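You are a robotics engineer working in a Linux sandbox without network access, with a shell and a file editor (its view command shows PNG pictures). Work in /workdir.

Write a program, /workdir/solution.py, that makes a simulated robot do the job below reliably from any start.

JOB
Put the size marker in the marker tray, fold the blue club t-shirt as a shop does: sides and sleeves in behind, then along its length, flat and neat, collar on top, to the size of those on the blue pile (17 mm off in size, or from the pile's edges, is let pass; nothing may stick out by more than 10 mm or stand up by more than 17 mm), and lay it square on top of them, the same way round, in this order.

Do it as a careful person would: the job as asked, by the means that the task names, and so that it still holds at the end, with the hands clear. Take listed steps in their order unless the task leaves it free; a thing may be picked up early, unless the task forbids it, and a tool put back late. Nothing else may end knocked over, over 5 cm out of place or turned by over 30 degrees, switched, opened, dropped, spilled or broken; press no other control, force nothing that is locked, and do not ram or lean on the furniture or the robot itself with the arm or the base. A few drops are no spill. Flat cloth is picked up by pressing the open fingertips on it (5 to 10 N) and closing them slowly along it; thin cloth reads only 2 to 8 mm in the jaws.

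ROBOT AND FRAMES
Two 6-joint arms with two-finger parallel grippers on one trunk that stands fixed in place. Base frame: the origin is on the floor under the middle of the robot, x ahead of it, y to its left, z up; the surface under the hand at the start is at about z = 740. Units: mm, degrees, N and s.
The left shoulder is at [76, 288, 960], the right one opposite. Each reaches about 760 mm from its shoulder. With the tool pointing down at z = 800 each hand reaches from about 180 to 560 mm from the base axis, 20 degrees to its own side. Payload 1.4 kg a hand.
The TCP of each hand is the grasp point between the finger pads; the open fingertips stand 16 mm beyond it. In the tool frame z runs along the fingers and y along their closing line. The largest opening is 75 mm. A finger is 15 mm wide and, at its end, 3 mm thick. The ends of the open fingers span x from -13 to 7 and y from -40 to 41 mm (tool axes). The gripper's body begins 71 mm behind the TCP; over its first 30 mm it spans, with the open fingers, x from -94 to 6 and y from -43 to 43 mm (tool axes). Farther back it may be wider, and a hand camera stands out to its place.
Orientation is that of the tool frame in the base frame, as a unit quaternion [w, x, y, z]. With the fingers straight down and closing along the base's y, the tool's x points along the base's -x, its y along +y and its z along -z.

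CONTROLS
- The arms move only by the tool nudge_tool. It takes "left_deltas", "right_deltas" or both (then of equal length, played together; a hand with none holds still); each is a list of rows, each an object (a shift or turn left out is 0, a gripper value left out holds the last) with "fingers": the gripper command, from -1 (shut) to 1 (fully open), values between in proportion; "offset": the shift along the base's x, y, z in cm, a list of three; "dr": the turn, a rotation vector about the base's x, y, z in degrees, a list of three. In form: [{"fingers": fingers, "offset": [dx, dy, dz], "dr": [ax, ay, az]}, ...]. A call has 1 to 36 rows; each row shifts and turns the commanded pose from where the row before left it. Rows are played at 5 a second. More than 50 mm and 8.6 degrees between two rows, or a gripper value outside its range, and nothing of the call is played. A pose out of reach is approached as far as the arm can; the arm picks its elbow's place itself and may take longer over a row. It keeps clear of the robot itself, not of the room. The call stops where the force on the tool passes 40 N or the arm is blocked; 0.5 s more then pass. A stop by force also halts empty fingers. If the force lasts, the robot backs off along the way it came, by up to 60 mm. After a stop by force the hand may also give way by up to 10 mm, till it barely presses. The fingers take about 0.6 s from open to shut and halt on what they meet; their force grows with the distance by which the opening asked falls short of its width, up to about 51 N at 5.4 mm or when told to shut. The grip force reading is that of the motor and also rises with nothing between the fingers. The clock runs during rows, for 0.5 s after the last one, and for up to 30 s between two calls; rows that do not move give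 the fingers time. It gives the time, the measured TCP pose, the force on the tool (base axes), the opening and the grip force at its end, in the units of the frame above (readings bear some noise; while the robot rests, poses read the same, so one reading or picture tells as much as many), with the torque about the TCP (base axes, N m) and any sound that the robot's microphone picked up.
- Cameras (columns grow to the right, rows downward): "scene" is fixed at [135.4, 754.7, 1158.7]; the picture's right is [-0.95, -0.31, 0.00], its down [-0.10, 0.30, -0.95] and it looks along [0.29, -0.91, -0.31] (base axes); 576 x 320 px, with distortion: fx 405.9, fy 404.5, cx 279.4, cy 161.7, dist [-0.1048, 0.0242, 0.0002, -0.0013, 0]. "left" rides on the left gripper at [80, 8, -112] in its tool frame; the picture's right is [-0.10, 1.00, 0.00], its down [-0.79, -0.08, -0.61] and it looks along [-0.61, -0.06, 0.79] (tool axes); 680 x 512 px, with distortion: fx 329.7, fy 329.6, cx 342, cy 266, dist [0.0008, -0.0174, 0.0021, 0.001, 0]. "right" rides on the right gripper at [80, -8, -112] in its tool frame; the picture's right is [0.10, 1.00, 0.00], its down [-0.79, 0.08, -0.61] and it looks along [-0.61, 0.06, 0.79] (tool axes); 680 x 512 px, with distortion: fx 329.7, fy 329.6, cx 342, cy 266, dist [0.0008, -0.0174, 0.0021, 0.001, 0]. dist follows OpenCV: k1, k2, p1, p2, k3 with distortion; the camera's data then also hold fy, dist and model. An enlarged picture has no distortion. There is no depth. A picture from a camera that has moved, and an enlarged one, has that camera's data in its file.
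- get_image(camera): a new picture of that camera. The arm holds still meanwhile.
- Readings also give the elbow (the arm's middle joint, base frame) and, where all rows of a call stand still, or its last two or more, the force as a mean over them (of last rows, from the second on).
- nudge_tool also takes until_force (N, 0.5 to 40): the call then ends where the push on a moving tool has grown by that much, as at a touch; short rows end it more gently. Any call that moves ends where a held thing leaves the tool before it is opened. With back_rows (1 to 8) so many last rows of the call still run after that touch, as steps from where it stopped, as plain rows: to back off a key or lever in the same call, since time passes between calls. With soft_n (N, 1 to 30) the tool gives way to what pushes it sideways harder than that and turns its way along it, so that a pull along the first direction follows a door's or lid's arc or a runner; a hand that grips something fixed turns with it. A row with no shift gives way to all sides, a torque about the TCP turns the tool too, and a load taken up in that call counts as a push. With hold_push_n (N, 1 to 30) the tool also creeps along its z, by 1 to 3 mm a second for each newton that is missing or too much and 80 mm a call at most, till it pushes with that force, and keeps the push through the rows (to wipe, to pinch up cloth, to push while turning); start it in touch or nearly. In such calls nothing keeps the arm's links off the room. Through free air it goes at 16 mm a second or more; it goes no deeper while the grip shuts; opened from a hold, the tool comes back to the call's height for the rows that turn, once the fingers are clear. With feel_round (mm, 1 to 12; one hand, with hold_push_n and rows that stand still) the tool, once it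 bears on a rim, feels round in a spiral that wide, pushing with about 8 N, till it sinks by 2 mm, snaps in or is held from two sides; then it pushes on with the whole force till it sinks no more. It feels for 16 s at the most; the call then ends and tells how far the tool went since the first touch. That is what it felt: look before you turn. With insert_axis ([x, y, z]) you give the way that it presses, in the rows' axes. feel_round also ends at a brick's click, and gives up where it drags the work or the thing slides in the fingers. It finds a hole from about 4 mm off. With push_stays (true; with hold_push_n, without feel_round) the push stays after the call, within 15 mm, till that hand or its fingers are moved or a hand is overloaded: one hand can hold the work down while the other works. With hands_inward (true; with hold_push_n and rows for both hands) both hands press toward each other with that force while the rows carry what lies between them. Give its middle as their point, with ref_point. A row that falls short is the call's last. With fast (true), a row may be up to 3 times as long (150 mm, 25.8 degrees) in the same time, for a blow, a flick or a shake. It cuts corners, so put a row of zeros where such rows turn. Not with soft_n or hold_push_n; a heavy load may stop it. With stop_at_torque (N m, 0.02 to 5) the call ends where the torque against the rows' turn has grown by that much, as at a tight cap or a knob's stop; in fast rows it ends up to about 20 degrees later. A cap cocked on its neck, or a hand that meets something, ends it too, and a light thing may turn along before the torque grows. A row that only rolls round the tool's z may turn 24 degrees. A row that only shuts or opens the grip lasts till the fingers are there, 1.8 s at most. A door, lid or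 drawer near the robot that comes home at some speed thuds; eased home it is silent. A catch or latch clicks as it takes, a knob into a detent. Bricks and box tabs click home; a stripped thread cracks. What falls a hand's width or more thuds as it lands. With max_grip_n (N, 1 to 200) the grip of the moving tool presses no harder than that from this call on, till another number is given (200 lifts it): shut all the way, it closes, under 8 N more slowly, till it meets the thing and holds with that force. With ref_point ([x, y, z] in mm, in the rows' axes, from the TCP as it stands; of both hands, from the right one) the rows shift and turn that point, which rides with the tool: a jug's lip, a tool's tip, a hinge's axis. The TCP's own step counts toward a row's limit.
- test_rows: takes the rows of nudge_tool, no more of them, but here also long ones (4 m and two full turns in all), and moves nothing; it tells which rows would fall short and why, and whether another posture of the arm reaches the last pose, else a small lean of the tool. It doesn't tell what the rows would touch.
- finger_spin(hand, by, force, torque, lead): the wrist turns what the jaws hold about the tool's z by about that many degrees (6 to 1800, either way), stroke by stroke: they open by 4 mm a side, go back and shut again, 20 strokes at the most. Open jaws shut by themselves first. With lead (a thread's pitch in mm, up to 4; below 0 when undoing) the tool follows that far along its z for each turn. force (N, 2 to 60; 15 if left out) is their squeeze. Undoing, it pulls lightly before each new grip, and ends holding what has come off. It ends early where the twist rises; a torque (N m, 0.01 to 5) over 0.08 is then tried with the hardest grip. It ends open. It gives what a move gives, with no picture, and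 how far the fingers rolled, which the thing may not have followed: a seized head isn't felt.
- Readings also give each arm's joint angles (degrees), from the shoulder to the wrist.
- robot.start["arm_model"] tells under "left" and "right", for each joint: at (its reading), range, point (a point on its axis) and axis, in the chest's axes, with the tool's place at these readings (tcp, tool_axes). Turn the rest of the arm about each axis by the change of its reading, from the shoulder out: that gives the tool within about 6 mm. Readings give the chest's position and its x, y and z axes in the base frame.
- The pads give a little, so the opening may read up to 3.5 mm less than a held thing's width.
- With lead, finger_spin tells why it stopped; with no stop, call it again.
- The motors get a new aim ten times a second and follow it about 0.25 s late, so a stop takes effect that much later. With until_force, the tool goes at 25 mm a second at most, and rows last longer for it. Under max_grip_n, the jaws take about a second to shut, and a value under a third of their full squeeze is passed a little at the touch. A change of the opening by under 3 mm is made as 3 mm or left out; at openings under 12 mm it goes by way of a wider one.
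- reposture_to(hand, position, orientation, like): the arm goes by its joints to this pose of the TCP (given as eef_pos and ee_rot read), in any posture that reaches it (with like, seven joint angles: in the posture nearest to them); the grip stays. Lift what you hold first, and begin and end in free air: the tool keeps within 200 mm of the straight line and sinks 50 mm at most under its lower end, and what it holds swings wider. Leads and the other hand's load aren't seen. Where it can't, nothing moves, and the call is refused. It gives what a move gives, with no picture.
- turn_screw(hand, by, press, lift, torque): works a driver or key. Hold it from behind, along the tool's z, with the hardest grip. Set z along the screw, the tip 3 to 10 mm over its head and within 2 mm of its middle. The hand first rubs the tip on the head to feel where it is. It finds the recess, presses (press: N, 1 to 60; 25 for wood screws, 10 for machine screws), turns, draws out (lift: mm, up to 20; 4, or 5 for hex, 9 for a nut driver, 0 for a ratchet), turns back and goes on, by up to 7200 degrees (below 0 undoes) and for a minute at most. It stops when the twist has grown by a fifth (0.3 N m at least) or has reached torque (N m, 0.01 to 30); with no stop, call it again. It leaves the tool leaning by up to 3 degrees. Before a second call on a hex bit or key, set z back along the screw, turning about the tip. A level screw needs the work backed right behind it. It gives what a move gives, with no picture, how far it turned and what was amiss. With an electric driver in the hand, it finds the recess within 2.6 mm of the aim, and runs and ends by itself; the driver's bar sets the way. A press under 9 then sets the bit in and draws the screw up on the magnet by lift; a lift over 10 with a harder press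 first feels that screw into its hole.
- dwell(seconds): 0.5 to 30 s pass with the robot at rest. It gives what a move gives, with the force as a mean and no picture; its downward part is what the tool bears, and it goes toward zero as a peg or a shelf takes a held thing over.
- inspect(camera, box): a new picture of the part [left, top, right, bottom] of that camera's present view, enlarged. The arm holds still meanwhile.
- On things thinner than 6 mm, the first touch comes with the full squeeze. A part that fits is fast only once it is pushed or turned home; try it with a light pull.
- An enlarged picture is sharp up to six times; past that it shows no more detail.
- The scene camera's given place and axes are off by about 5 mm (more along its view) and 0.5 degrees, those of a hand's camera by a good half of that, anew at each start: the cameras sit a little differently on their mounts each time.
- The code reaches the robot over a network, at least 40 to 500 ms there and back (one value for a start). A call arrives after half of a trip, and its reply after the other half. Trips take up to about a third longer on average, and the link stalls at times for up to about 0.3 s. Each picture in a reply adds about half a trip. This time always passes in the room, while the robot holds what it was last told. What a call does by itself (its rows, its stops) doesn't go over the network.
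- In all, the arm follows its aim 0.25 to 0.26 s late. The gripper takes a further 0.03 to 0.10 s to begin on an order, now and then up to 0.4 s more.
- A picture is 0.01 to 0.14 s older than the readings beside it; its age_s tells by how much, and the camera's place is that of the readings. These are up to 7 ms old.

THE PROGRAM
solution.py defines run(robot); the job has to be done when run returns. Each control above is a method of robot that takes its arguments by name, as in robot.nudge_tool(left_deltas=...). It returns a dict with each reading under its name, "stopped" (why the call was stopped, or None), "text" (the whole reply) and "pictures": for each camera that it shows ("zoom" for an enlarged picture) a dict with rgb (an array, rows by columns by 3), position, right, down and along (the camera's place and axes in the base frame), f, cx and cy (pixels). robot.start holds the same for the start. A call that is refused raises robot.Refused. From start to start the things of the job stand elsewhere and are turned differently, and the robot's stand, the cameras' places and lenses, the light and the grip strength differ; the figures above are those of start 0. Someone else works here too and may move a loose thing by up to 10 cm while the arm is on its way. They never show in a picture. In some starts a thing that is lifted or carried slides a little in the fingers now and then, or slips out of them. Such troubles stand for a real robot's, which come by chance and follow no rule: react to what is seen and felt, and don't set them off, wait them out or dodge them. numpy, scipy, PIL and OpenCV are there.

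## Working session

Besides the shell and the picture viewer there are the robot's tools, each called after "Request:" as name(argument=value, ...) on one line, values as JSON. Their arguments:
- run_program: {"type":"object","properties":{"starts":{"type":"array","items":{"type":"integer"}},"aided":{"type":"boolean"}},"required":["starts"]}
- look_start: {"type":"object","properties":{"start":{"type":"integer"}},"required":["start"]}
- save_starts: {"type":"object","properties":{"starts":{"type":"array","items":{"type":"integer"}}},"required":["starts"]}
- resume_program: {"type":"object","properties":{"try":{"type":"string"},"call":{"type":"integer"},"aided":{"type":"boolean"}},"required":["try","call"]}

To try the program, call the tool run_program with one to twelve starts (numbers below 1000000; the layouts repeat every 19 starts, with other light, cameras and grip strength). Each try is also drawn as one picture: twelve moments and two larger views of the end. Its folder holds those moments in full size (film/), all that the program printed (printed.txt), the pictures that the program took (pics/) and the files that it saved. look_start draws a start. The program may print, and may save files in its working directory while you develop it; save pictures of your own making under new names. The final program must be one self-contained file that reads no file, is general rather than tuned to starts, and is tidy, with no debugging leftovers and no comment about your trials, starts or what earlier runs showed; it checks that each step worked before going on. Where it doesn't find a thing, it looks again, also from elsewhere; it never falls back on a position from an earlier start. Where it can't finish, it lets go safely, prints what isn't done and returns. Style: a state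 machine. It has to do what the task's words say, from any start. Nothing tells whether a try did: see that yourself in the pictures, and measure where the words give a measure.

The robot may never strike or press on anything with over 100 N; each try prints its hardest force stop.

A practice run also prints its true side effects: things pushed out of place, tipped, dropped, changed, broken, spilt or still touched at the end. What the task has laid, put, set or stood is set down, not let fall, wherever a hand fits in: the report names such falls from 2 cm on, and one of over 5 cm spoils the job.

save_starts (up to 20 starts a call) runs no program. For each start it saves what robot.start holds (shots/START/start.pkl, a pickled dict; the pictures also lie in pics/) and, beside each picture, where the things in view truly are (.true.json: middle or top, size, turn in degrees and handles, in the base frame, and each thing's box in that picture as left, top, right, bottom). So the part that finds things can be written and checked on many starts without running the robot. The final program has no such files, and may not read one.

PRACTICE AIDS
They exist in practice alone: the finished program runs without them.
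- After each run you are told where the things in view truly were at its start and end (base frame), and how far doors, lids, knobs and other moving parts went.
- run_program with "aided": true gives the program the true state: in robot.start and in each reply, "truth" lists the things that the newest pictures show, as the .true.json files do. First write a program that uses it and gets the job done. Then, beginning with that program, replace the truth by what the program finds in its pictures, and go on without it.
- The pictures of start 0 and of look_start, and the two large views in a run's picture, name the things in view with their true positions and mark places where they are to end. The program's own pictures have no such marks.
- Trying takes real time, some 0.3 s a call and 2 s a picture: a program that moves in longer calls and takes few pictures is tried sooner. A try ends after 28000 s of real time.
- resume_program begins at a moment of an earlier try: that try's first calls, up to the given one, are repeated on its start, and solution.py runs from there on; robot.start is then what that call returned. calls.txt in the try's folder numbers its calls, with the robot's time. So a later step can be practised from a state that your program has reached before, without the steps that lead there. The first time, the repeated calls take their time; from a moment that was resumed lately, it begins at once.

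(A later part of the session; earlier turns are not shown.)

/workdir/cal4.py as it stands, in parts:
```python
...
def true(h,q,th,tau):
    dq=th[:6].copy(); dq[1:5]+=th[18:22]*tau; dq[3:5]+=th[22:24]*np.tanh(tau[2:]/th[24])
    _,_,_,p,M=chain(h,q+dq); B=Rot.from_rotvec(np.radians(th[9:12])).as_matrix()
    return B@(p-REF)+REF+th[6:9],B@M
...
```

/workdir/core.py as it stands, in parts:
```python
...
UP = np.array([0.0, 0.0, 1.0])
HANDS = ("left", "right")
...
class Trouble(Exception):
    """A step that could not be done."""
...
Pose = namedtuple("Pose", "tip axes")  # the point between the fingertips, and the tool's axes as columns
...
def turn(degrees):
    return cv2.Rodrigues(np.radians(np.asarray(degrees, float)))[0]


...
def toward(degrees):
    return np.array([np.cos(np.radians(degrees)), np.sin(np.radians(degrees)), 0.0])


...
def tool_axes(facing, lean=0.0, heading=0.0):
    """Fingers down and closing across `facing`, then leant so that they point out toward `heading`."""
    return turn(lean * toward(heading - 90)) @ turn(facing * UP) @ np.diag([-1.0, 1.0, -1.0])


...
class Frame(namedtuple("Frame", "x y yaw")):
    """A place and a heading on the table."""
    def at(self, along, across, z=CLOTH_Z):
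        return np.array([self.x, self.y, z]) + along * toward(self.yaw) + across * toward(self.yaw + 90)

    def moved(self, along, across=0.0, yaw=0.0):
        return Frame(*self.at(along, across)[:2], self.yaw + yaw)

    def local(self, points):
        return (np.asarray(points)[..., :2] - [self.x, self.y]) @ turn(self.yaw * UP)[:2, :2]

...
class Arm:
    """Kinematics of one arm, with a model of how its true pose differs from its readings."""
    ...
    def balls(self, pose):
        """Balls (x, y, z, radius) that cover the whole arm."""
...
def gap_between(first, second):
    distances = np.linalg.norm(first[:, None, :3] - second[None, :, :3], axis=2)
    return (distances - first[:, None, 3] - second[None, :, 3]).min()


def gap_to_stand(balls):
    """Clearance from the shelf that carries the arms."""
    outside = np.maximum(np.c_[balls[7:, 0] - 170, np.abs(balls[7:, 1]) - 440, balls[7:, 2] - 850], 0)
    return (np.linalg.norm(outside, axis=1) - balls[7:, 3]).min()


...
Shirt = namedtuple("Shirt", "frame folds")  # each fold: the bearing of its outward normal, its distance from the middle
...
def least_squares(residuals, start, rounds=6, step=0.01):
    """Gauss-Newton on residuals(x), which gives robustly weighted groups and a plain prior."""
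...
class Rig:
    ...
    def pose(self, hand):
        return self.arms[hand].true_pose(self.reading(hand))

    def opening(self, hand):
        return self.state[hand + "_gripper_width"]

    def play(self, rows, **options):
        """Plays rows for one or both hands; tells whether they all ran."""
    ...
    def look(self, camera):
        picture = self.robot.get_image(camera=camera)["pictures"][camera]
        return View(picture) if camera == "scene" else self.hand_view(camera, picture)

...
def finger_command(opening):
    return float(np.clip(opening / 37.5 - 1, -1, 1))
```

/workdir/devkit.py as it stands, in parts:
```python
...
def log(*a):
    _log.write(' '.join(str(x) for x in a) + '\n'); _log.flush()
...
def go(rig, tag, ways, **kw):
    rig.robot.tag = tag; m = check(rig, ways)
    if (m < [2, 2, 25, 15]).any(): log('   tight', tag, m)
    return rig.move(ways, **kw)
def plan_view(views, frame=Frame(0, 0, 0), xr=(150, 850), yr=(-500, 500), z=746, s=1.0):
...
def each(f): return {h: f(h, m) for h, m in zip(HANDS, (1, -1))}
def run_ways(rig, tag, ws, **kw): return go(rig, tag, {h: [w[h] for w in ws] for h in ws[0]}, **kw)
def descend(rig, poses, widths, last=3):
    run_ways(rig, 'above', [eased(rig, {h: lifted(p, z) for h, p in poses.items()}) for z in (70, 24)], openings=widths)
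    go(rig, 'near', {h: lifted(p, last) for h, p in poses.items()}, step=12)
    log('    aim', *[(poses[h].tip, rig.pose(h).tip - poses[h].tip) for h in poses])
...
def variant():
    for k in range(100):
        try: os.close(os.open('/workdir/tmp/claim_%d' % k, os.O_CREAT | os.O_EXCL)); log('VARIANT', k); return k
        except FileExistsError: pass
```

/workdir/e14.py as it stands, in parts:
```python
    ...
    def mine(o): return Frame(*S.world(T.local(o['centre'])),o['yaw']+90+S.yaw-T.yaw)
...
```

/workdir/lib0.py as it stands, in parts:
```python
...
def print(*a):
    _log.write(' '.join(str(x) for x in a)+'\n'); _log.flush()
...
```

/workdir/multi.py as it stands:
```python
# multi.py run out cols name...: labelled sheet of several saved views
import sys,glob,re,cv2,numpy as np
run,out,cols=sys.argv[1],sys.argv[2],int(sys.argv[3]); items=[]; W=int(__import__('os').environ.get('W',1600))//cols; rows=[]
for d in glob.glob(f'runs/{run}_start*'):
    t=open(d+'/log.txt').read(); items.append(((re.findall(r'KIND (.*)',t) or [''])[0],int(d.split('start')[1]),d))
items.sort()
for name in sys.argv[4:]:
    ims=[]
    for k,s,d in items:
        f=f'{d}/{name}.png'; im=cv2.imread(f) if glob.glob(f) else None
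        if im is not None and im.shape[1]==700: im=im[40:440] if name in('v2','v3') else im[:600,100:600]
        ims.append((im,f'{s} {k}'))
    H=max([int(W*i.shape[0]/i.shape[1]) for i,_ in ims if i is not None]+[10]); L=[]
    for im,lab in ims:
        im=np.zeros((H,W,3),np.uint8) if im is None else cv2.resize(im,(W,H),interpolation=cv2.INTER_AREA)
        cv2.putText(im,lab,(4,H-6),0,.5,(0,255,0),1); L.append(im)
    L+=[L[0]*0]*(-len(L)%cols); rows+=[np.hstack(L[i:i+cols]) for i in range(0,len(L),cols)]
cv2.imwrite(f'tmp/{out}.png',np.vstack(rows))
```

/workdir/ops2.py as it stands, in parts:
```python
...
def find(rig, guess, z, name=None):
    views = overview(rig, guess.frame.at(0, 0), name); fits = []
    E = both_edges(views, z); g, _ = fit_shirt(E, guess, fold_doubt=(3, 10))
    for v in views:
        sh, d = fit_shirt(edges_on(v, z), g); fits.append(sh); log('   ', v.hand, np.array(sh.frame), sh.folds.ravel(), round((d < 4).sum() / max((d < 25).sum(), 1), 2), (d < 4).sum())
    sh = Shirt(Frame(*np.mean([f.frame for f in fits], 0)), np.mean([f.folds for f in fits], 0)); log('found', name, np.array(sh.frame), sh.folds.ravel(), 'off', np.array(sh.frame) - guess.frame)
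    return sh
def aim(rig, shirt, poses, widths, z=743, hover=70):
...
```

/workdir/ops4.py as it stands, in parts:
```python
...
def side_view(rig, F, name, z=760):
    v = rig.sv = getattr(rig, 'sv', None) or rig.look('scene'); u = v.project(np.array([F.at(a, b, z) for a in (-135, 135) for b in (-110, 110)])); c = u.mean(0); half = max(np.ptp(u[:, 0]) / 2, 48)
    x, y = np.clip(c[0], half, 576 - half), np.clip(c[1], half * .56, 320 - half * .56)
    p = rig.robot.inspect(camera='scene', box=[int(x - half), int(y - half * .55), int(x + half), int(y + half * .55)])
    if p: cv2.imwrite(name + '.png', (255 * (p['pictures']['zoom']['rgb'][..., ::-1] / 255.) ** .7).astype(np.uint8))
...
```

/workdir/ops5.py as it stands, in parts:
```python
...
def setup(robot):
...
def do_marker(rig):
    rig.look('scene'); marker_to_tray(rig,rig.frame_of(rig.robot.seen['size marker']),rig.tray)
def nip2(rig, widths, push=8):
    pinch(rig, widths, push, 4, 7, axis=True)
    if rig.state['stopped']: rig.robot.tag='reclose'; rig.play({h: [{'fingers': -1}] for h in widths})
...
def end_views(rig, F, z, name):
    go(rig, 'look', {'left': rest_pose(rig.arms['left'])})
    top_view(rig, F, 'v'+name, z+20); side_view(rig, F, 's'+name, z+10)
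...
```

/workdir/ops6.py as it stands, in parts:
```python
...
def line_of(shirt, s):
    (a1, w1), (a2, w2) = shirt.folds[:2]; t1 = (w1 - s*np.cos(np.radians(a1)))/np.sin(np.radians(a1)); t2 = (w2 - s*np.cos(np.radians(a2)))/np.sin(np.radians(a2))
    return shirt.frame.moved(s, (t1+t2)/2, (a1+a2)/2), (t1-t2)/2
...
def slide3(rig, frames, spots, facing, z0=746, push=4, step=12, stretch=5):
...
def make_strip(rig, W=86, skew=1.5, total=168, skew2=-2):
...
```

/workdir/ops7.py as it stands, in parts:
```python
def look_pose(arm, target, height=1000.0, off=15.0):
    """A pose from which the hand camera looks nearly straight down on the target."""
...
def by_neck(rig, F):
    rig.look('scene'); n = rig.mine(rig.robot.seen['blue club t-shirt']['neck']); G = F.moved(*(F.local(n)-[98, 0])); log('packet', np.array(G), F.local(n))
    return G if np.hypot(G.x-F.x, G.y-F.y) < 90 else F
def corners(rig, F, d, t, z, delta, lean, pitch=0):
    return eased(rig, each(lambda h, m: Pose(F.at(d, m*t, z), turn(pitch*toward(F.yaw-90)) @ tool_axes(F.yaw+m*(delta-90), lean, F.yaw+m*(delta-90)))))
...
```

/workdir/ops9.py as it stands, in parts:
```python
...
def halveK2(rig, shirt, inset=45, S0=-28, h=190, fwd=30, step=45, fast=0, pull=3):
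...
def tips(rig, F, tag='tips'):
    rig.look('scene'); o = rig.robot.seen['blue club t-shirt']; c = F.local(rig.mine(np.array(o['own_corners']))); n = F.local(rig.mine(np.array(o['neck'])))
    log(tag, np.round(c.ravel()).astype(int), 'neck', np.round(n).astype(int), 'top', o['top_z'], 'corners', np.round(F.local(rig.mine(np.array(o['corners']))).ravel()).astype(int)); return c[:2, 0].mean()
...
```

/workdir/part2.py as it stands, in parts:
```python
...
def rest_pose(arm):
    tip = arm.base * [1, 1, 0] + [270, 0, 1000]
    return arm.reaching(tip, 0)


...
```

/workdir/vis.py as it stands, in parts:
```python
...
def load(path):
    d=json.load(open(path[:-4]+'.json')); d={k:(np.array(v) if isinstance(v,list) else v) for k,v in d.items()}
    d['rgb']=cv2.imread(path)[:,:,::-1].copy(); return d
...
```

```bash
cd /workdir; W=1800 python3 multi.py 025 a 6 v5 s5; for d in runs/025_start*; do echo $d $(grep KIND $d/log.txt); grep -E "^(strip|packet \[ *-?[0-9]+ |found v4)" $d/log.txt | cut -c1-140; grep "pinch {'left': 52" $d/log.txt | cut -c50-200; done
```

```text
runs/025_start0 KIND w160 h170 i50 f0
found v4 [481.2  28.6   2.8] [ 85.5  93.1 -92.5  79.8] off [11.2  8.6 -3.2]
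strip [-229   50 -225  -12  118   54  100  -71] neck [198 -11] top 760.0 corners [ 188  -84  196   77 -225  104 -226  -78]
packet [-32  21 -26 -34  33  38  13 -19] neck [98  0] top 783.0 corners [  94  -94   81   93 -115   66 -111  -91]
t7] t=155.3 rt=150  | l [462.1  98.9 743.5] F[-5  2 11] w4.9 g51.0 | r [464.9 -11.5 744.8] F[-2 -2 12] w6.8 g19.2
runs/025_start12 KIND w160 h158 i58 f0
found v4 [478.9  24.9   3. ] [ 87.6  94.7 -90.2  88.6] off [ 8.9  4.9 -3. ]
strip [-228   46 -231  -44  110   54  108  -62] neck [200  -1] top 764.0 corners [ 212  -57  191   87 -224   95 -223  -93]
packet [-43  43 -52 -19  52  25  26  20] neck [98  0] top 787.0 corners [  78 -114   91   88 -103   92  -94  -88]
t7] t=169.4 rt=137  | l [468.9  82.1 743.7] F[-1  1 12] w7.0 g19.4 | r [471.4 -28.  743.8] F[-2 -3 11] w6.2 g24.1
runs/025_start15 KIND w156 h150 i55 f2
found v4 [476.3  25.2   2.2] [ 91.6  90.7 -87.   73.8] off [ 6.3  5.2 -3.8]
strip [-219   12 -235  -23  105   42  114  -54] neck [200  -2] top 763.0 corners [ 216  -54  192   91 -225   80 -224  -87]
packet [-28  66 -47  37  16  72  37 -19] neck [98  0] top 782.0 corners [ 111  -53   89  114 -116   99 -110  -55]
t7] t=164.2 rt=144  | l [470.2  67.2 743.8] F[-5  3 11] w4.4 g50.3 | r [493.8 -41.  743.4] F[ 1 -2 11] w6.1 g17.4
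runs/025_start17 KIND w152 h158 i58 f0
found v4 [460.9  52.2   2.9] [ 88.9  79.8 -88.6  75. ] off [-9.1 32.2 -3.1]
strip [-209  -11 -213  -45  123   23  124  -98] neck [212 -30] top 763.0 corners [ 227  -81  210   47 -212   65 -206 -105]
packet [-10  64 -46  20  56  84  41 -10] neck [98  0] top 784.0 corners [  89  116 -113   96  -98  -44   92  -86]
t7] t=167.8 rt=149  | l [458.7  80.9 744.4] F[-3  1 12] w8.2 g35.2 | r [475.4 -28.5 743.6] F[-2 -3 11] w5.9 g12.3
runs/025_start18 KIND w156 h172 i55 f3
found v4 [480.1  25.1   2.9] [ 89.7  88.1 -89.1  78.7] off [10.1  5.1 -3.1]
strip [-221   13 -231  -21  113   57  114  -67] neck [200  -6] top 763.0 corners [ 200  -70  197   83 -223   86 -223  -85]
packet [-35  48 -18   2  22  78  53 -11] neck [98  0] top 787.0 corners [  87  -67   86  120 -114   82 -118  -60]
t7] t=149.0 rt=91  | l [463.6  61.4 743.6] F[ 1  0 14] w4.8 g60.0 | r [482.5 -44.7 742.7] F[ 1 -1 13] w4.4 g60.2
runs/025_start2 KIND w152 h158 i50 f0
found v4 [479.8  27.8  -0.3] [ 88.1  92.7 -90.8  69.2] off [ 9.8  7.8 -6.3]
strip [-224   34 -229   -2  118   52   92  -49] neck [198  -1] top 763.0 corners [ 196  -67  193   85 -223   99 -224  -72]
packet [-20  52 -42   7  48  72  30 -24] neck [98  0] top 787.0 corners [  83  108 -106   87  -98  -61   92  -88]
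t7] t=149.9 rt=143  | l [467.8  94.1 744.2] F[-4  2 11] w8.1 g29.4 | r [472.8 -17.7 743.2] F[-3 -3 10] w6.7 g22.2
runs/025_start28 KIND w152 h164 i55 f2
found v4 [477.8  34.5   2.3] [ 89.   91.8 -88.8  73.5] off [ 7.8 14.5 -3.7]
strip [-222   19 -233  -16  105   40  111  -68] neck [199  -6] top 764.0 corners [ 215  -56  193   79 -225   89 -226  -81]
packet [-26  33 -63 -17  24  42  32 -42] neck [98  0] top 785.0 corners [ 100  -79   77  105 -120   67 -116  -63]
t7] t=148.2 rt=64 stopped in row 10 (right hand): the held thing left the tool; the comm | l [466.8 102.  742.9] F[-1  0  5] w12.6 g5.5 | r [475.6  -9.
runs/025_start3 KIND w152 h170 i50 f0
found v4 [472.8  33.4   1.3] [ 88.   92.  -90.9  73. ] off [ 2.8 13.4 -4.7]
strip [-219   22 -227   -5  122   55  115  -68] neck [202 -14] top 764.0 corners [ 214  -65  197   80 -220   93 -224  -73]
packet [ 13  37  -8   5  36  71  41 -17] neck [98  0] top 783.0 corners [  96  -76   86  107 -104   91 -107  -63]
t7] t=153.2 rt=164  | l [447.9  84.9 747.1] F[-1  1 12] w1.0 g1.1 | r [459.6 -27.6 742.4] F[ 0  0 11] w3.8 g57.7
runs/025_start34 KIND w160 h164 i55 f2
found v4 [474.7  29.6   3.8] [ 87.5  95.  -89.2  79.8] off [ 4.7  9.6 -2.2]
strip [-222   44 -229  -32  115   58  111  -60] neck [201  -6] top 763.0 corners [ 195  -79  198   79 -220  102 -223  -89]
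packet [-26  55 -37 -15  23  67  20  -1] neck [98  0] top 781.0 corners [  86  -81  100   84 -104  100 -110  -64]
t7] t=135.4 rt=147  | l [456.4  69.2 743.2] F[ 0  1 12] w6.7 g19.7 | r [470.8 -41.3 743.8] F[ 1 -1 11] w6.3 g17.8
runs/025_start4 KIND w160 h170 i58 f0
found v4 [489.1  26.5   2.5] [ 90.3  89.  -87.9  82.4] off [ 9.1  6.5 -3.5]
strip [-225   21 -232  -42  102   54  114  -65] neck [199  -3] top 765.0 corners [ 213  -50  195   84 -228   87 -223  -96]
packet [  7  23  -7 -12  34  40  28 -18] neck [98  0] top 787.0 corners [  90  -95   90   85 -110   82 -112  -67]
t7] t=148.4 rt=63 stopped in row 10 (left hand): the held thing left the tool; the comma | l [466.   81.5 745.2] F[0 1 5] w11.6 g2.5 | r [470.1 -29.9 7
runs/025_start7 KIND w160 h158 i50 f0
found v4 [479.1  33.9   0.6] [ 87.9 102.2 -90.8  72. ] off [ 9.1 13.9 -5.4]
strip [-226   51 -224    8  123   57  107  -46] neck [201  -2] top 763.0 corners [ 196  -79  191   94 -224  106 -227  -70]
packet [-36  60 -41  19  25  80  13   2] neck [98  0] top 788.0 corners [  86  110 -106  112 -120  -54   89  -78]
t7] t=150.1 rt=93  | l [468.3  82.6 744.2] F[-6  4 11] w4.2 g57.0 | r [480.1 -28.4 744.3] F[ 2 -1 12] w4.2 g57.3
runs/025_start9 KIND w152 h170 i58 f0
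found v4 [477.1  32.5   1. ] [ 90.   90.1 -87.8  74.8] off [ 7.1 12.5 -5. ]
strip [-221   13 -234  -23  107   48  119  -62] neck [201  -3] top 764.0 corners [ 217  -51  199   84 -224   84 -223  -86]
packet [  6  46 -27   8  20  70  23 -32] neck [98  0] top 782.0 corners [  91  105 -116  100 -112  -50   88  -76]
t7] t=154.5 rt=132  | l [461.5  68.1 745. ] F[-3  2 10] w4.9 g13.1 | r [477.9 -41.2 744.2] F[ 1 -1 11] w4.1 g52.1
```

View /workdir/tmp/a.png

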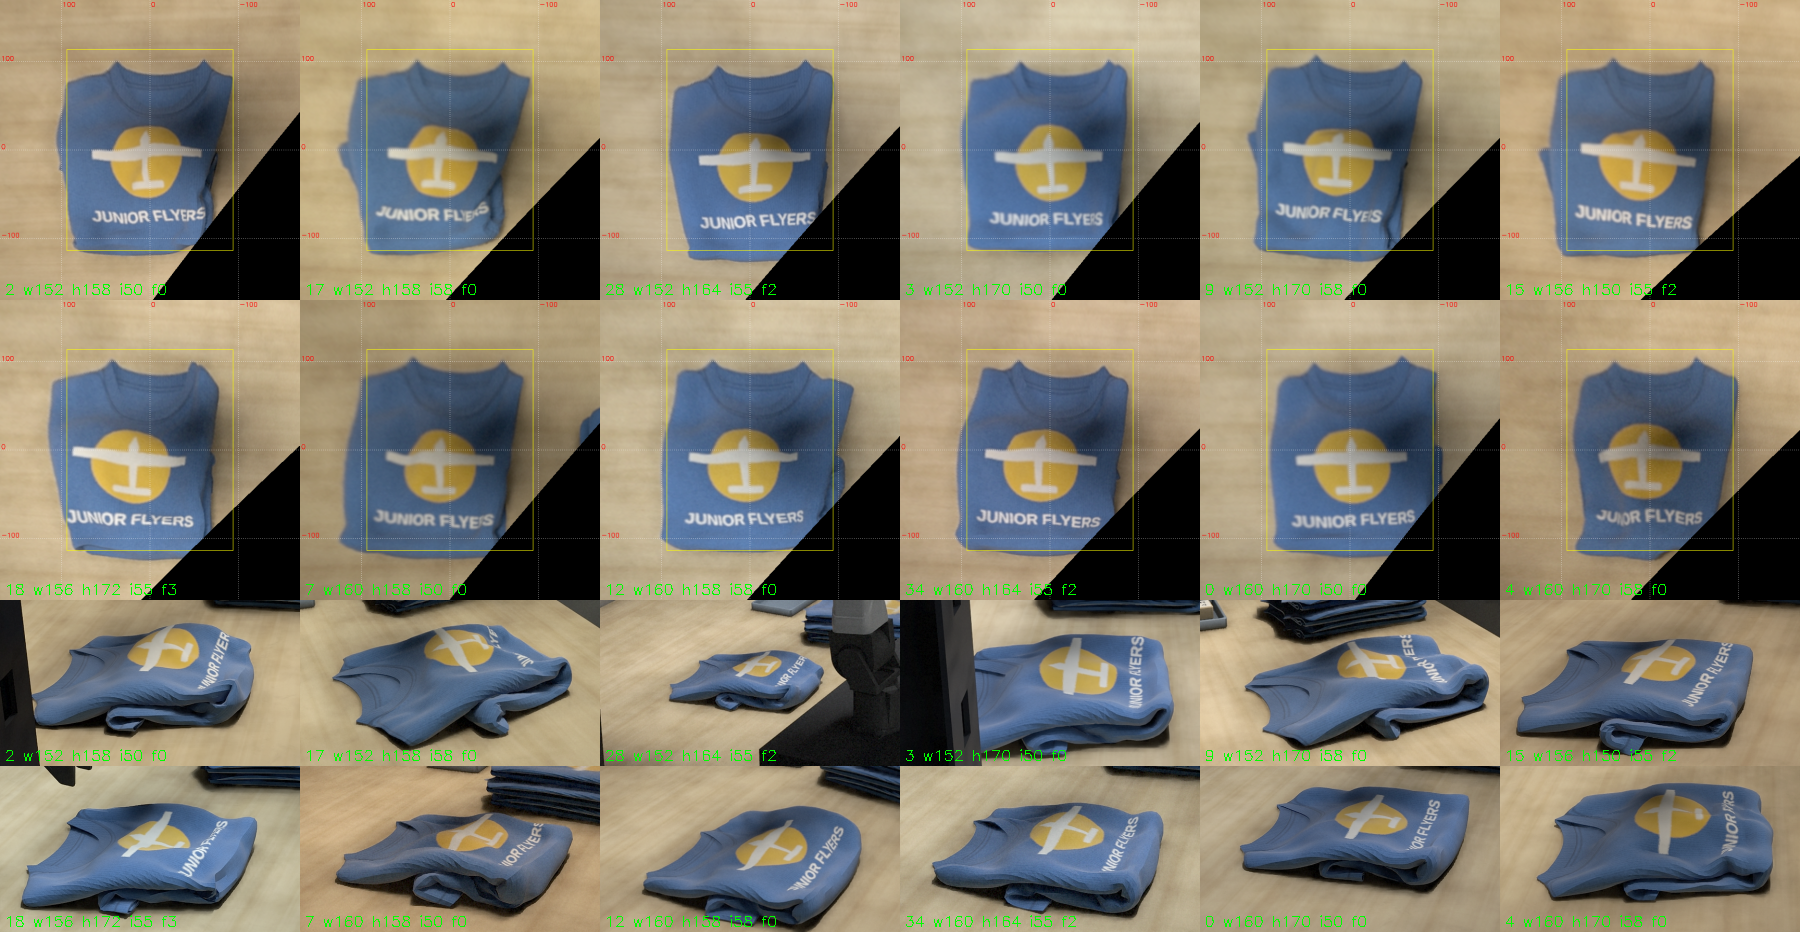

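```bash
cd /workdir
W=1800 python3 multi.py 025 a 6 v6 s6
```

```text
(no output)
```

View /workdir/tmp/a.png

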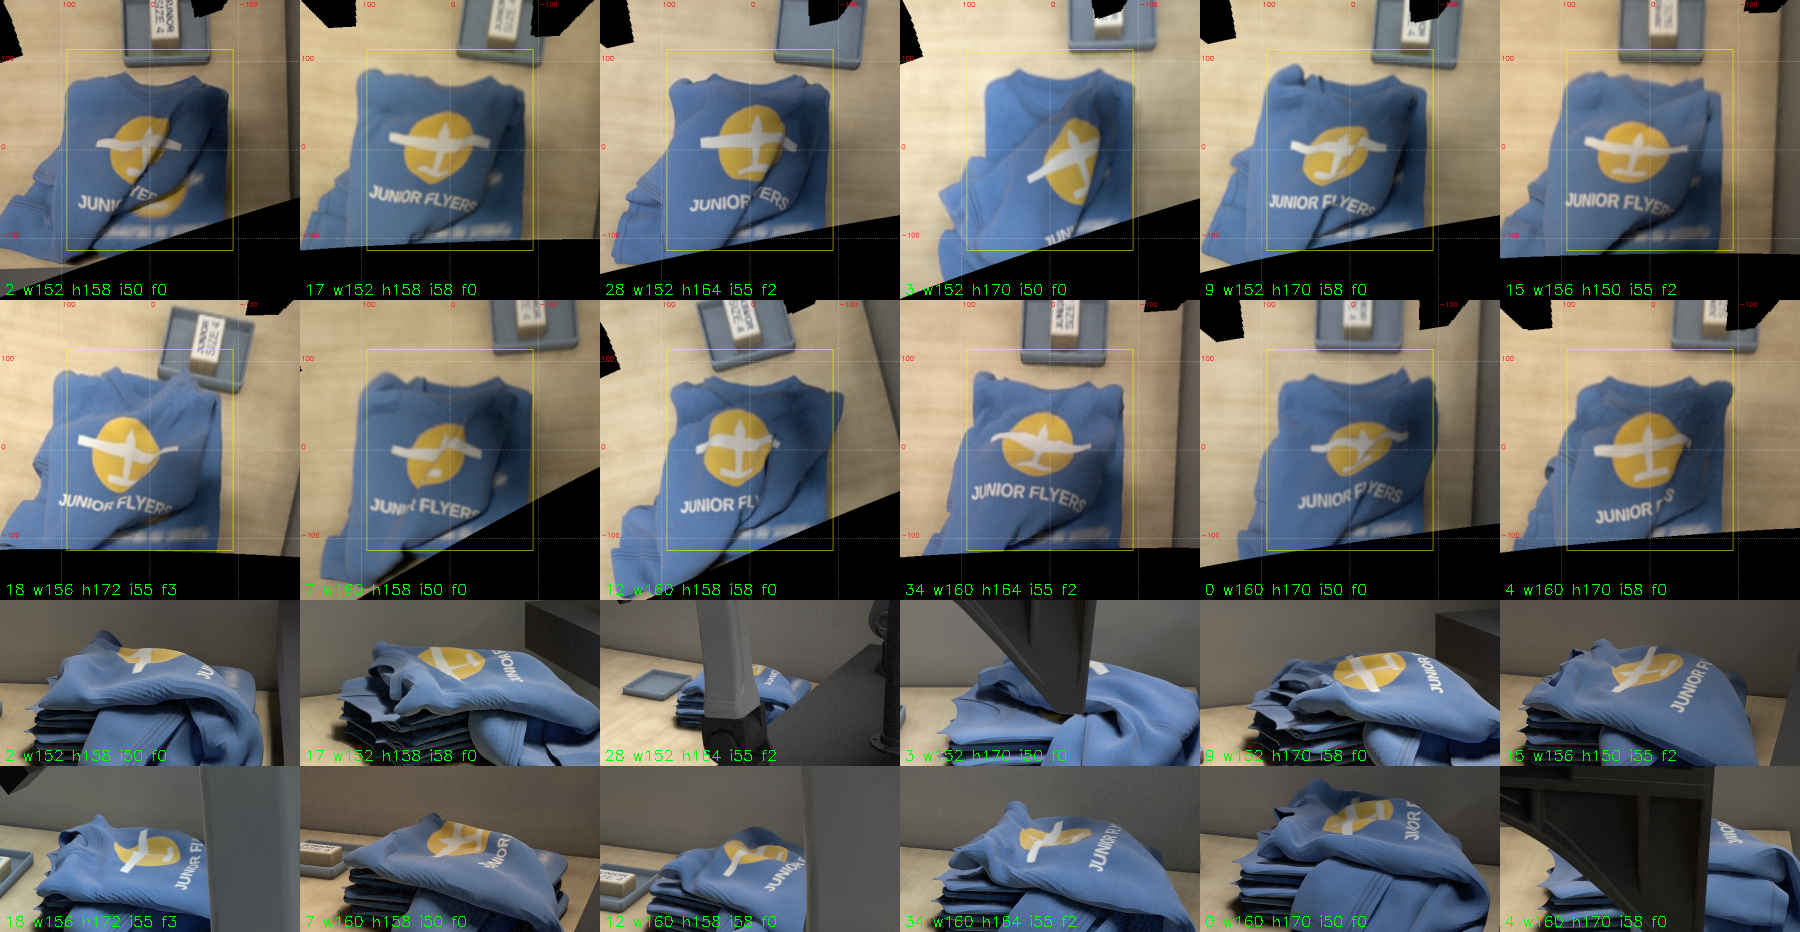

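```bash
cd /workdir; cat > t14.py <<'E'
import json,numpy as np
exec(open('core.py').read()); from scipy import optimize
TRAYS=[(555,-275),(555,-275),(505,-275),(555,-325),(605,-375),(505,-275),(505,-275),(555,-325),(505,-525),(555,-325),(555,-325),(555,-325),(555,-325),(505,-325),(605,-375),(555,-325),(555,-275),(555,-325),(555,-325)]
arms={"left": Arm((60, 300, 960)), "right": Arm((60, -300, 960))}
np.set_printoptions(precision=0,suppress=True,linewidth=200)
def pile_of(L):
    things=[o for c in ['scene','left','right'] for o in json.load(open(f'/workdir/shots/{L}/pics/000_{c}.true.json'))['things']]
    o=max([o for o in things if o['name']=='folded club t-shirt'],key=lambda o:o['centre'][2]); return Frame(*o['centre'][:2],o['yaw']+90)
def solve(F,d,t,z,wall,lean=36):
    def poses(v): return {h:Pose(F.at(d,m*t,z),turn(v[3*i+2]*UP)@turn(v[3*i]*toward(F.yaw-90))@tool_axes(F.yaw-m*90,v[3*i+1],F.yaw-m*90)) for i,(h,m) in enumerate(zip(HANDS,(1,-1)))}
    def faults(v):
        P=poses(v); B={h:arms[h].balls(P[h]) for h in HANDS}; out=[]
        for h in HANDS: out+=[5-arms[h].solve(P[h])[1],(20-gap_to_stand(B[h]))/3,(wall+12-(B[h][:,1]-B[h][:,3]).min())/3]
        return np.maximum(out+[(12-gap_between(*B.values()))/3],0)
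    v0=np.array([0,lean,0]*2,float); w=np.array([25,12,6]*2)
    r=optimize.least_squares(lambda v:np.r_[(v-v0)/w,faults(v)],v0+[20,5,0,10,0,0],x_scale=10,max_nfev=60)
    return r.x,faults(r.x).max()
if __name__=='__main__':
  for L in range(19):
    F=pile_of(L); wall=TRAYS[L][1]-175
    print(L,np.array(F),round(F.y-wall),*[f'{v} {f:.0f} |' for v,f in (solve(F,d,32,z,wall) for d,z in ((120,1030),(0,960),(-100,820)))])
E
python3 t14.py
```

```text
0 [ 330. -278.    2.] 172 [32. 51. -0. 12. 15. -1.] 0 | [11. 52. -0.  4. 13.  1.] 0 | [ 3. 54. -0. 10. 11. -1.] 0 |
1 [ 347. -270.   14.] 180 [28. 48. -0. 21. 33. -2.] 0 | [ 8. 46.  0.  1. 21.  2.] 0 | [ -2.  52.  -1. -24.  15.   4.] 0 |
2 [ 299. -260.   -2.] 190 [30. 46. -0.  9. 22. -1.] 0 | [ 6. 43. -1. -1. 24. -0.] 0 | [-8. 41.  0. -9. 26.  0.] 0 |
3 [ 337. -256.   -2.] 244 [37. 45. -0. 13. 35. -1.] 0 | [ 7. 39.  0.  1. 36.  0.] 0 | [-0. 36. -0. -0. 36. -0.] 0 |
4 [ 373. -299.    3.] 251 [51. 49. -1. 21. 34. -1.] 0 | [18. 45.  0.  4. 33. -1.] 0 | [  0.  37.  -0. -13.  31.  -1.] 0 |
5 [ 300. -297.    3.] 153 [55. 42. -0.  9.  7. -3.] 0 | [-20.  49.   1.  29.   4.  -3.] 0 | [-56.  43.   1.  -7.   2.   2.] 0 |
6 [ 301. -289.   -7.] 161 [26. 62. -1. 17.  4. -2.] 1 | [12. 54. -2. 21. 12. -4.] 0 | [-1. 52. -0. -8. 14.  0.] 0 |
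7 [ 340. -211.   -5.] 289 [31. 42.  0.  8. 36. -0.] 0 | [-0. 36.  0. -0. 36.  0.] 0 | [-0. 36.  0. -0. 36.  0.] 0 |
8 [ 324. -559.    0.] 141 [ 64. 109.  30.  26.   8. -18.] 142 | [ 60.  99.  14.   4.   3. -21.] 95 | [ 53.  84.  -7. -12.  -4. -25.] 82 |
9 [ 342. -259.    5.] 241 [33. 46. -0. 17. 35. -1.] 0 | [ 5. 39.  0.  2. 36. -0.] 0 | [ 0. 36.  0. -6. 32. -1.] 0 |
10 [ 348. -297.   -6.] 203 [52. 46. -1. 13. 26. -1.] 0 | [18. 42.  0.  1. 35. -0.] 0 | [ 0. 36.  0. -2. 35. -0.] 0 |
11 [ 345. -302.   10.] 198 [37. 52. -0. 21. 32. -3.] 0 | [11. 45. -0.  2. 26. -4.] 0 | [ -4.  43.   0. -23.  23.   0.] 0 |
12 [ 346. -291.  -15.] 209 [57. 43. -0. 14. 24. -2.] 0 | [21. 41.  0.  0. 36.  0.] 0 | [ 0. 36.  0. -0. 36. -0.] 0 |
13 [ 296. -257.    0.] 243 [28. 45. -0. 13. 35. -1.] 0 | [ 1. 37.  0.  0. 36. -0.] 0 | [-16.  35.  -1. -16.  35.   1.] 1 |
14 [ 393. -393.   -6.] 157 [104.  78.  16.  17.   4.  -6.] 43 | [47. 58. -1. 23. 10. -3.] 0 | [19. 52. -2. 14. 13. -2.] 0 |
15 [ 327. -315.    2.] 185 [46. 49. -1. 15. 23. -1.] 0 | [11. 47. -0. -1. 21.  1.] 0 | [ 4. 48. -0. -2. 19. -1.] 0 |
16 [ 319. -234.    0.] 216 [28. 44.  0. 11. 35. -0.] 0 | [-0. 36.  0. -0. 36.  0.] 0 | [ 0. 36. -0.  0. 36.  0.] 0 |
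17 [ 334. -285.    8.] 215 [34. 49. -0. 20. 34. -1.] 0 | [15. 39. -0.  3. 30. -2.] 0 | [ -2.  37.   0. -20.  29.  -2.] 0 |
18 [ 346. -286.   12.] 214 [33. 50. -0. 21. 32. -2.] 0 | [17. 40. -0.  3. 28. -4.] 0 | [  1.  37.   0. -27.  30.  -2.] 0 |
```

```bash
cd /workdir; cat > ops10.py <<'E'
def posed(F, d, t, z, v):
    return {h: Pose(F.at(d, m*t, z), turn(v[3*i+2]*UP)@turn(v[3*i]*toward(F.yaw-90))@tool_axes(F.yaw-m*90, v[3*i+1], F.yaw-m*90)) for i, (h, m) in enumerate(zip(HANDS, (1, -1)))}
def angles(rig, F, d, t, z, v0, start=None):
    def faults(v):
        P = posed(F, d, t, z, v); B = {h: rig.arms[h].balls(P[h]) for h in HANDS}; out = []
        for h in HANDS: out += [5-rig.arms[h].solve(P[h])[1], (20-gap_to_stand(B[h]))/3, (rig.wall+12-(B[h][:, 1]-B[h][:, 3]).min())/3]
        return np.maximum(out+[(12-gap_between(*B.values()))/3], 0)
    v0 = np.array(v0, float)
    if not faults(v0).any(): return v0
    v = optimize.least_squares(lambda v: np.r_[(v-v0)/np.array([25, 12, 6]*2), faults(v)], v0 if start is None else start, x_scale=10, max_nfev=40, xtol=1e-3, ftol=1e-3).x
    if faults(v).max() > 1.5: log('     FAULT', d, z, v, faults(v))
    return v
def take2(rig, F, t, v, w, push, shirt=None, z=750):
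    W = {h: w for h in HANDS}; P = posed(F, 0, t, z, angles(rig, F, 0, t, z, v))
    if shirt: aim(rig, shirt, P, W, 749)
    else: descend(rig, P, W)
    nip2(rig, W, push); l, r = rig.pose('left').tip, rig.pose('right').tip; log('span', 2*t, np.linalg.norm(l-r), 'moved', F.local(l), F.local(r))
    if min(rig.opening(h) for h in HANDS) < 1.3: raise Trouble('missed')
    return Frame(*((l+r)/2)[:2], F.yaw)
def onto_pile(rig, F, t, lift, shirt=None, pull=3, w=40, push=10, z=750):
    pile = rig.pile; far = angles(rig, pile, 112, t+pull, 1040, [0, 36, 0]*2, np.array([25, 42, 0, 10, 30, 0.])); lean = far*[0, 1, 0, 0, 1, 0]; log('far', far)
    F = take2(rig, F, t, (lean+[0, 36, 0]*2)/2, w, push, shirt, z)
    def at(G, d, z, k, p=pull): return posed(G, d, t+p, z, angles(rig, G, d, t+p, z, lean+k*(far-lean)))
    run_ways(rig, 'lift', [posed(F, 0, t+pull, 772, angles(rig, F, 0, t+pull, 772, (lean+[0, 36, 0]*2)/2))]+[at(F, d, z, k) for d, z, k in lift], step=24); tips(rig, F, 'hang'); side_view(rig, F.moved(lift[-1][0]), 's6a', 900)
    run_ways(rig, 'over', [at(pile.moved(0, 130), 112, 1040, .8), at(pile, 112, 1040, 1)], step=20); rig.look('scene')
    run_ways(rig, 'lay', [at(pile, d, z, k) for d, z, k in [(95, 1005, .85), (45, 975, .6), (-20, 915, .35), (-75, 858, .1), (-94, 835, 0)]]+[at(pile, -103, 822, 0, 0)], step=16)
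    rig.robot.tag = 'open'; rig.play(each(lambda h, m: [{'fingers': finger_command(26)}] * 2))
    run_ways(rig, 'off', [at(pile, -108, 852, 0, 4), at(pile, -100, 915, 0, 10)], step=15)
def top_view(rig, F, name, z=760, R=170):
    hand = 'right'; go(rig, 'look', {'left': rest_pose(rig.arms['left'])})
    go(rig, 'look', {hand: look_pose(rig.arms[hand], F.at(0, 0, z), min(z+290, 1090), 10)}, openings={hand: 75}); v = rig.look(hand)
    im = plan_view([v], F, (-R, R), (-R, R), z, .6); c = int(R / .6); a, b = int(114.5 / .6), int(94.5 / .6); cv2.rectangle(im, (c - b, c - a), (c + b, c + a), (255, 255, 0), 1)
    cv2.imwrite(name + '.png', im[..., ::-1]); return v
E
cat > e22.py <<'E'
def run(robot):
    V=variant(); rig=setup(robot)
    kind,inset,pull,x0=[('D',58,3,0),('E',58,3,12),('D',58,8,0),('E',58,8,12),('D',50,8,0),('E',58,8,30),
                        ('D',62,5,0),('E',50,8,30),('D',58,12,0),('E',58,5,20),('D',50,3,0),('E',62,5,20)][V%12]
    log('KIND',f'{kind} i{inset} p{pull} x{x0}')
    do_marker(rig)
    sh=make_strip(rig,W=92,skew=0,total=162,skew2=1)
    goal=Frame(max(470,rig.edge+255),20,2)
    slide3(rig,[sh.frame,Frame((sh.frame.x+goal.x)/2+20,sh.frame.y-10,30),goal],{'left':np.array((130,35)),'right':np.array((-110,-35))},{'left':-40,'right':-20})
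    sh=find(rig,Shirt(goal._replace(yaw=6),sh.folds),749,'v4'); tips(rig,sh.frame,'strip')
    F,half=line_of(sh,-22)
    if kind=='D': onto_pile(rig,F,half-inset,[(10,880,.2),(10,1040,.6)],sh,pull)
    else:
        F=by_neck(rig,halveK2(rig,sh,inset=inset,S0=-22,h=195,pull=pull)); tips(rig,F,'packet')
        c=F.local(rig.mine(np.array(rig.robot.seen['blue club t-shirt']['corners']))); c=c[np.argsort(c[:,0])[:2]].mean(0)
        end_views(rig,F,740,'5'); go(rig,'rest',{h:rest_pose(rig.arms[h]) for h in HANDS})
        onto_pile(rig,F.moved(c[0]-4+x0,c[1]),half-inset,[(90,890,.2),(170,1040,.6)],None,pull,z=752)
    tips(rig,rig.pile,'end')
    end_views(rig,rig.pile,802,'6')
E
./mk.sh ops2.py ops3.py ops4.py ops5.py ops6.py ops7.py ops9.py ops10.py e22.py; python3 fake.py 0,12 0;  grep -E "tight|check|eased|Error|FAULT|far" tmp/dry/log.txt | cut -c1-150 | tail -32; python3 fake.py 0 1; rm -f tmp/claim_*
```

```text
   check [ 11.   12.9 203.5  71.6]
   check [11.2 22.6 93.1 91.6]
far [31.6 53.2 -1.2 13.2 18.5 -0.8]
   tight hover [ 30.6  25.7  14.  174. ]
   tight above [ 47.1  41.5  11.9 168.3]
   tight near [ 47.4  44.5  11.9 164.4]
   tight lift [ 43.    5.2  11.7 164.9]
   tight over [  5.    5.   11.9 233.9]
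   tight lay [ 8.9  6.1 10.7 19.9]
   tight off [40.4 15.5 11.7 23.1]
   check [ 10.5  11.7 234.3 103.5]
   check [12.  27.5 93.1 91.6]
far [57.6 43.6 -0.4 10.3 27.8 -1.3]
   tight hover [ 29.5  26.9  14.  179. ]
   tight above [ 51.5  45.5  11.9 171.9]
   tight near [ 51.9  48.2  11.9 167. ]
   tight lift [ 52.1   5.3  11.4 167.8]
   tight over [  5.    5.   11.2 213.1]
   tight lay [ 5.5  6.6 10.6 35.3]
   tight off [30.8 19.7 11.9 40. ]
```

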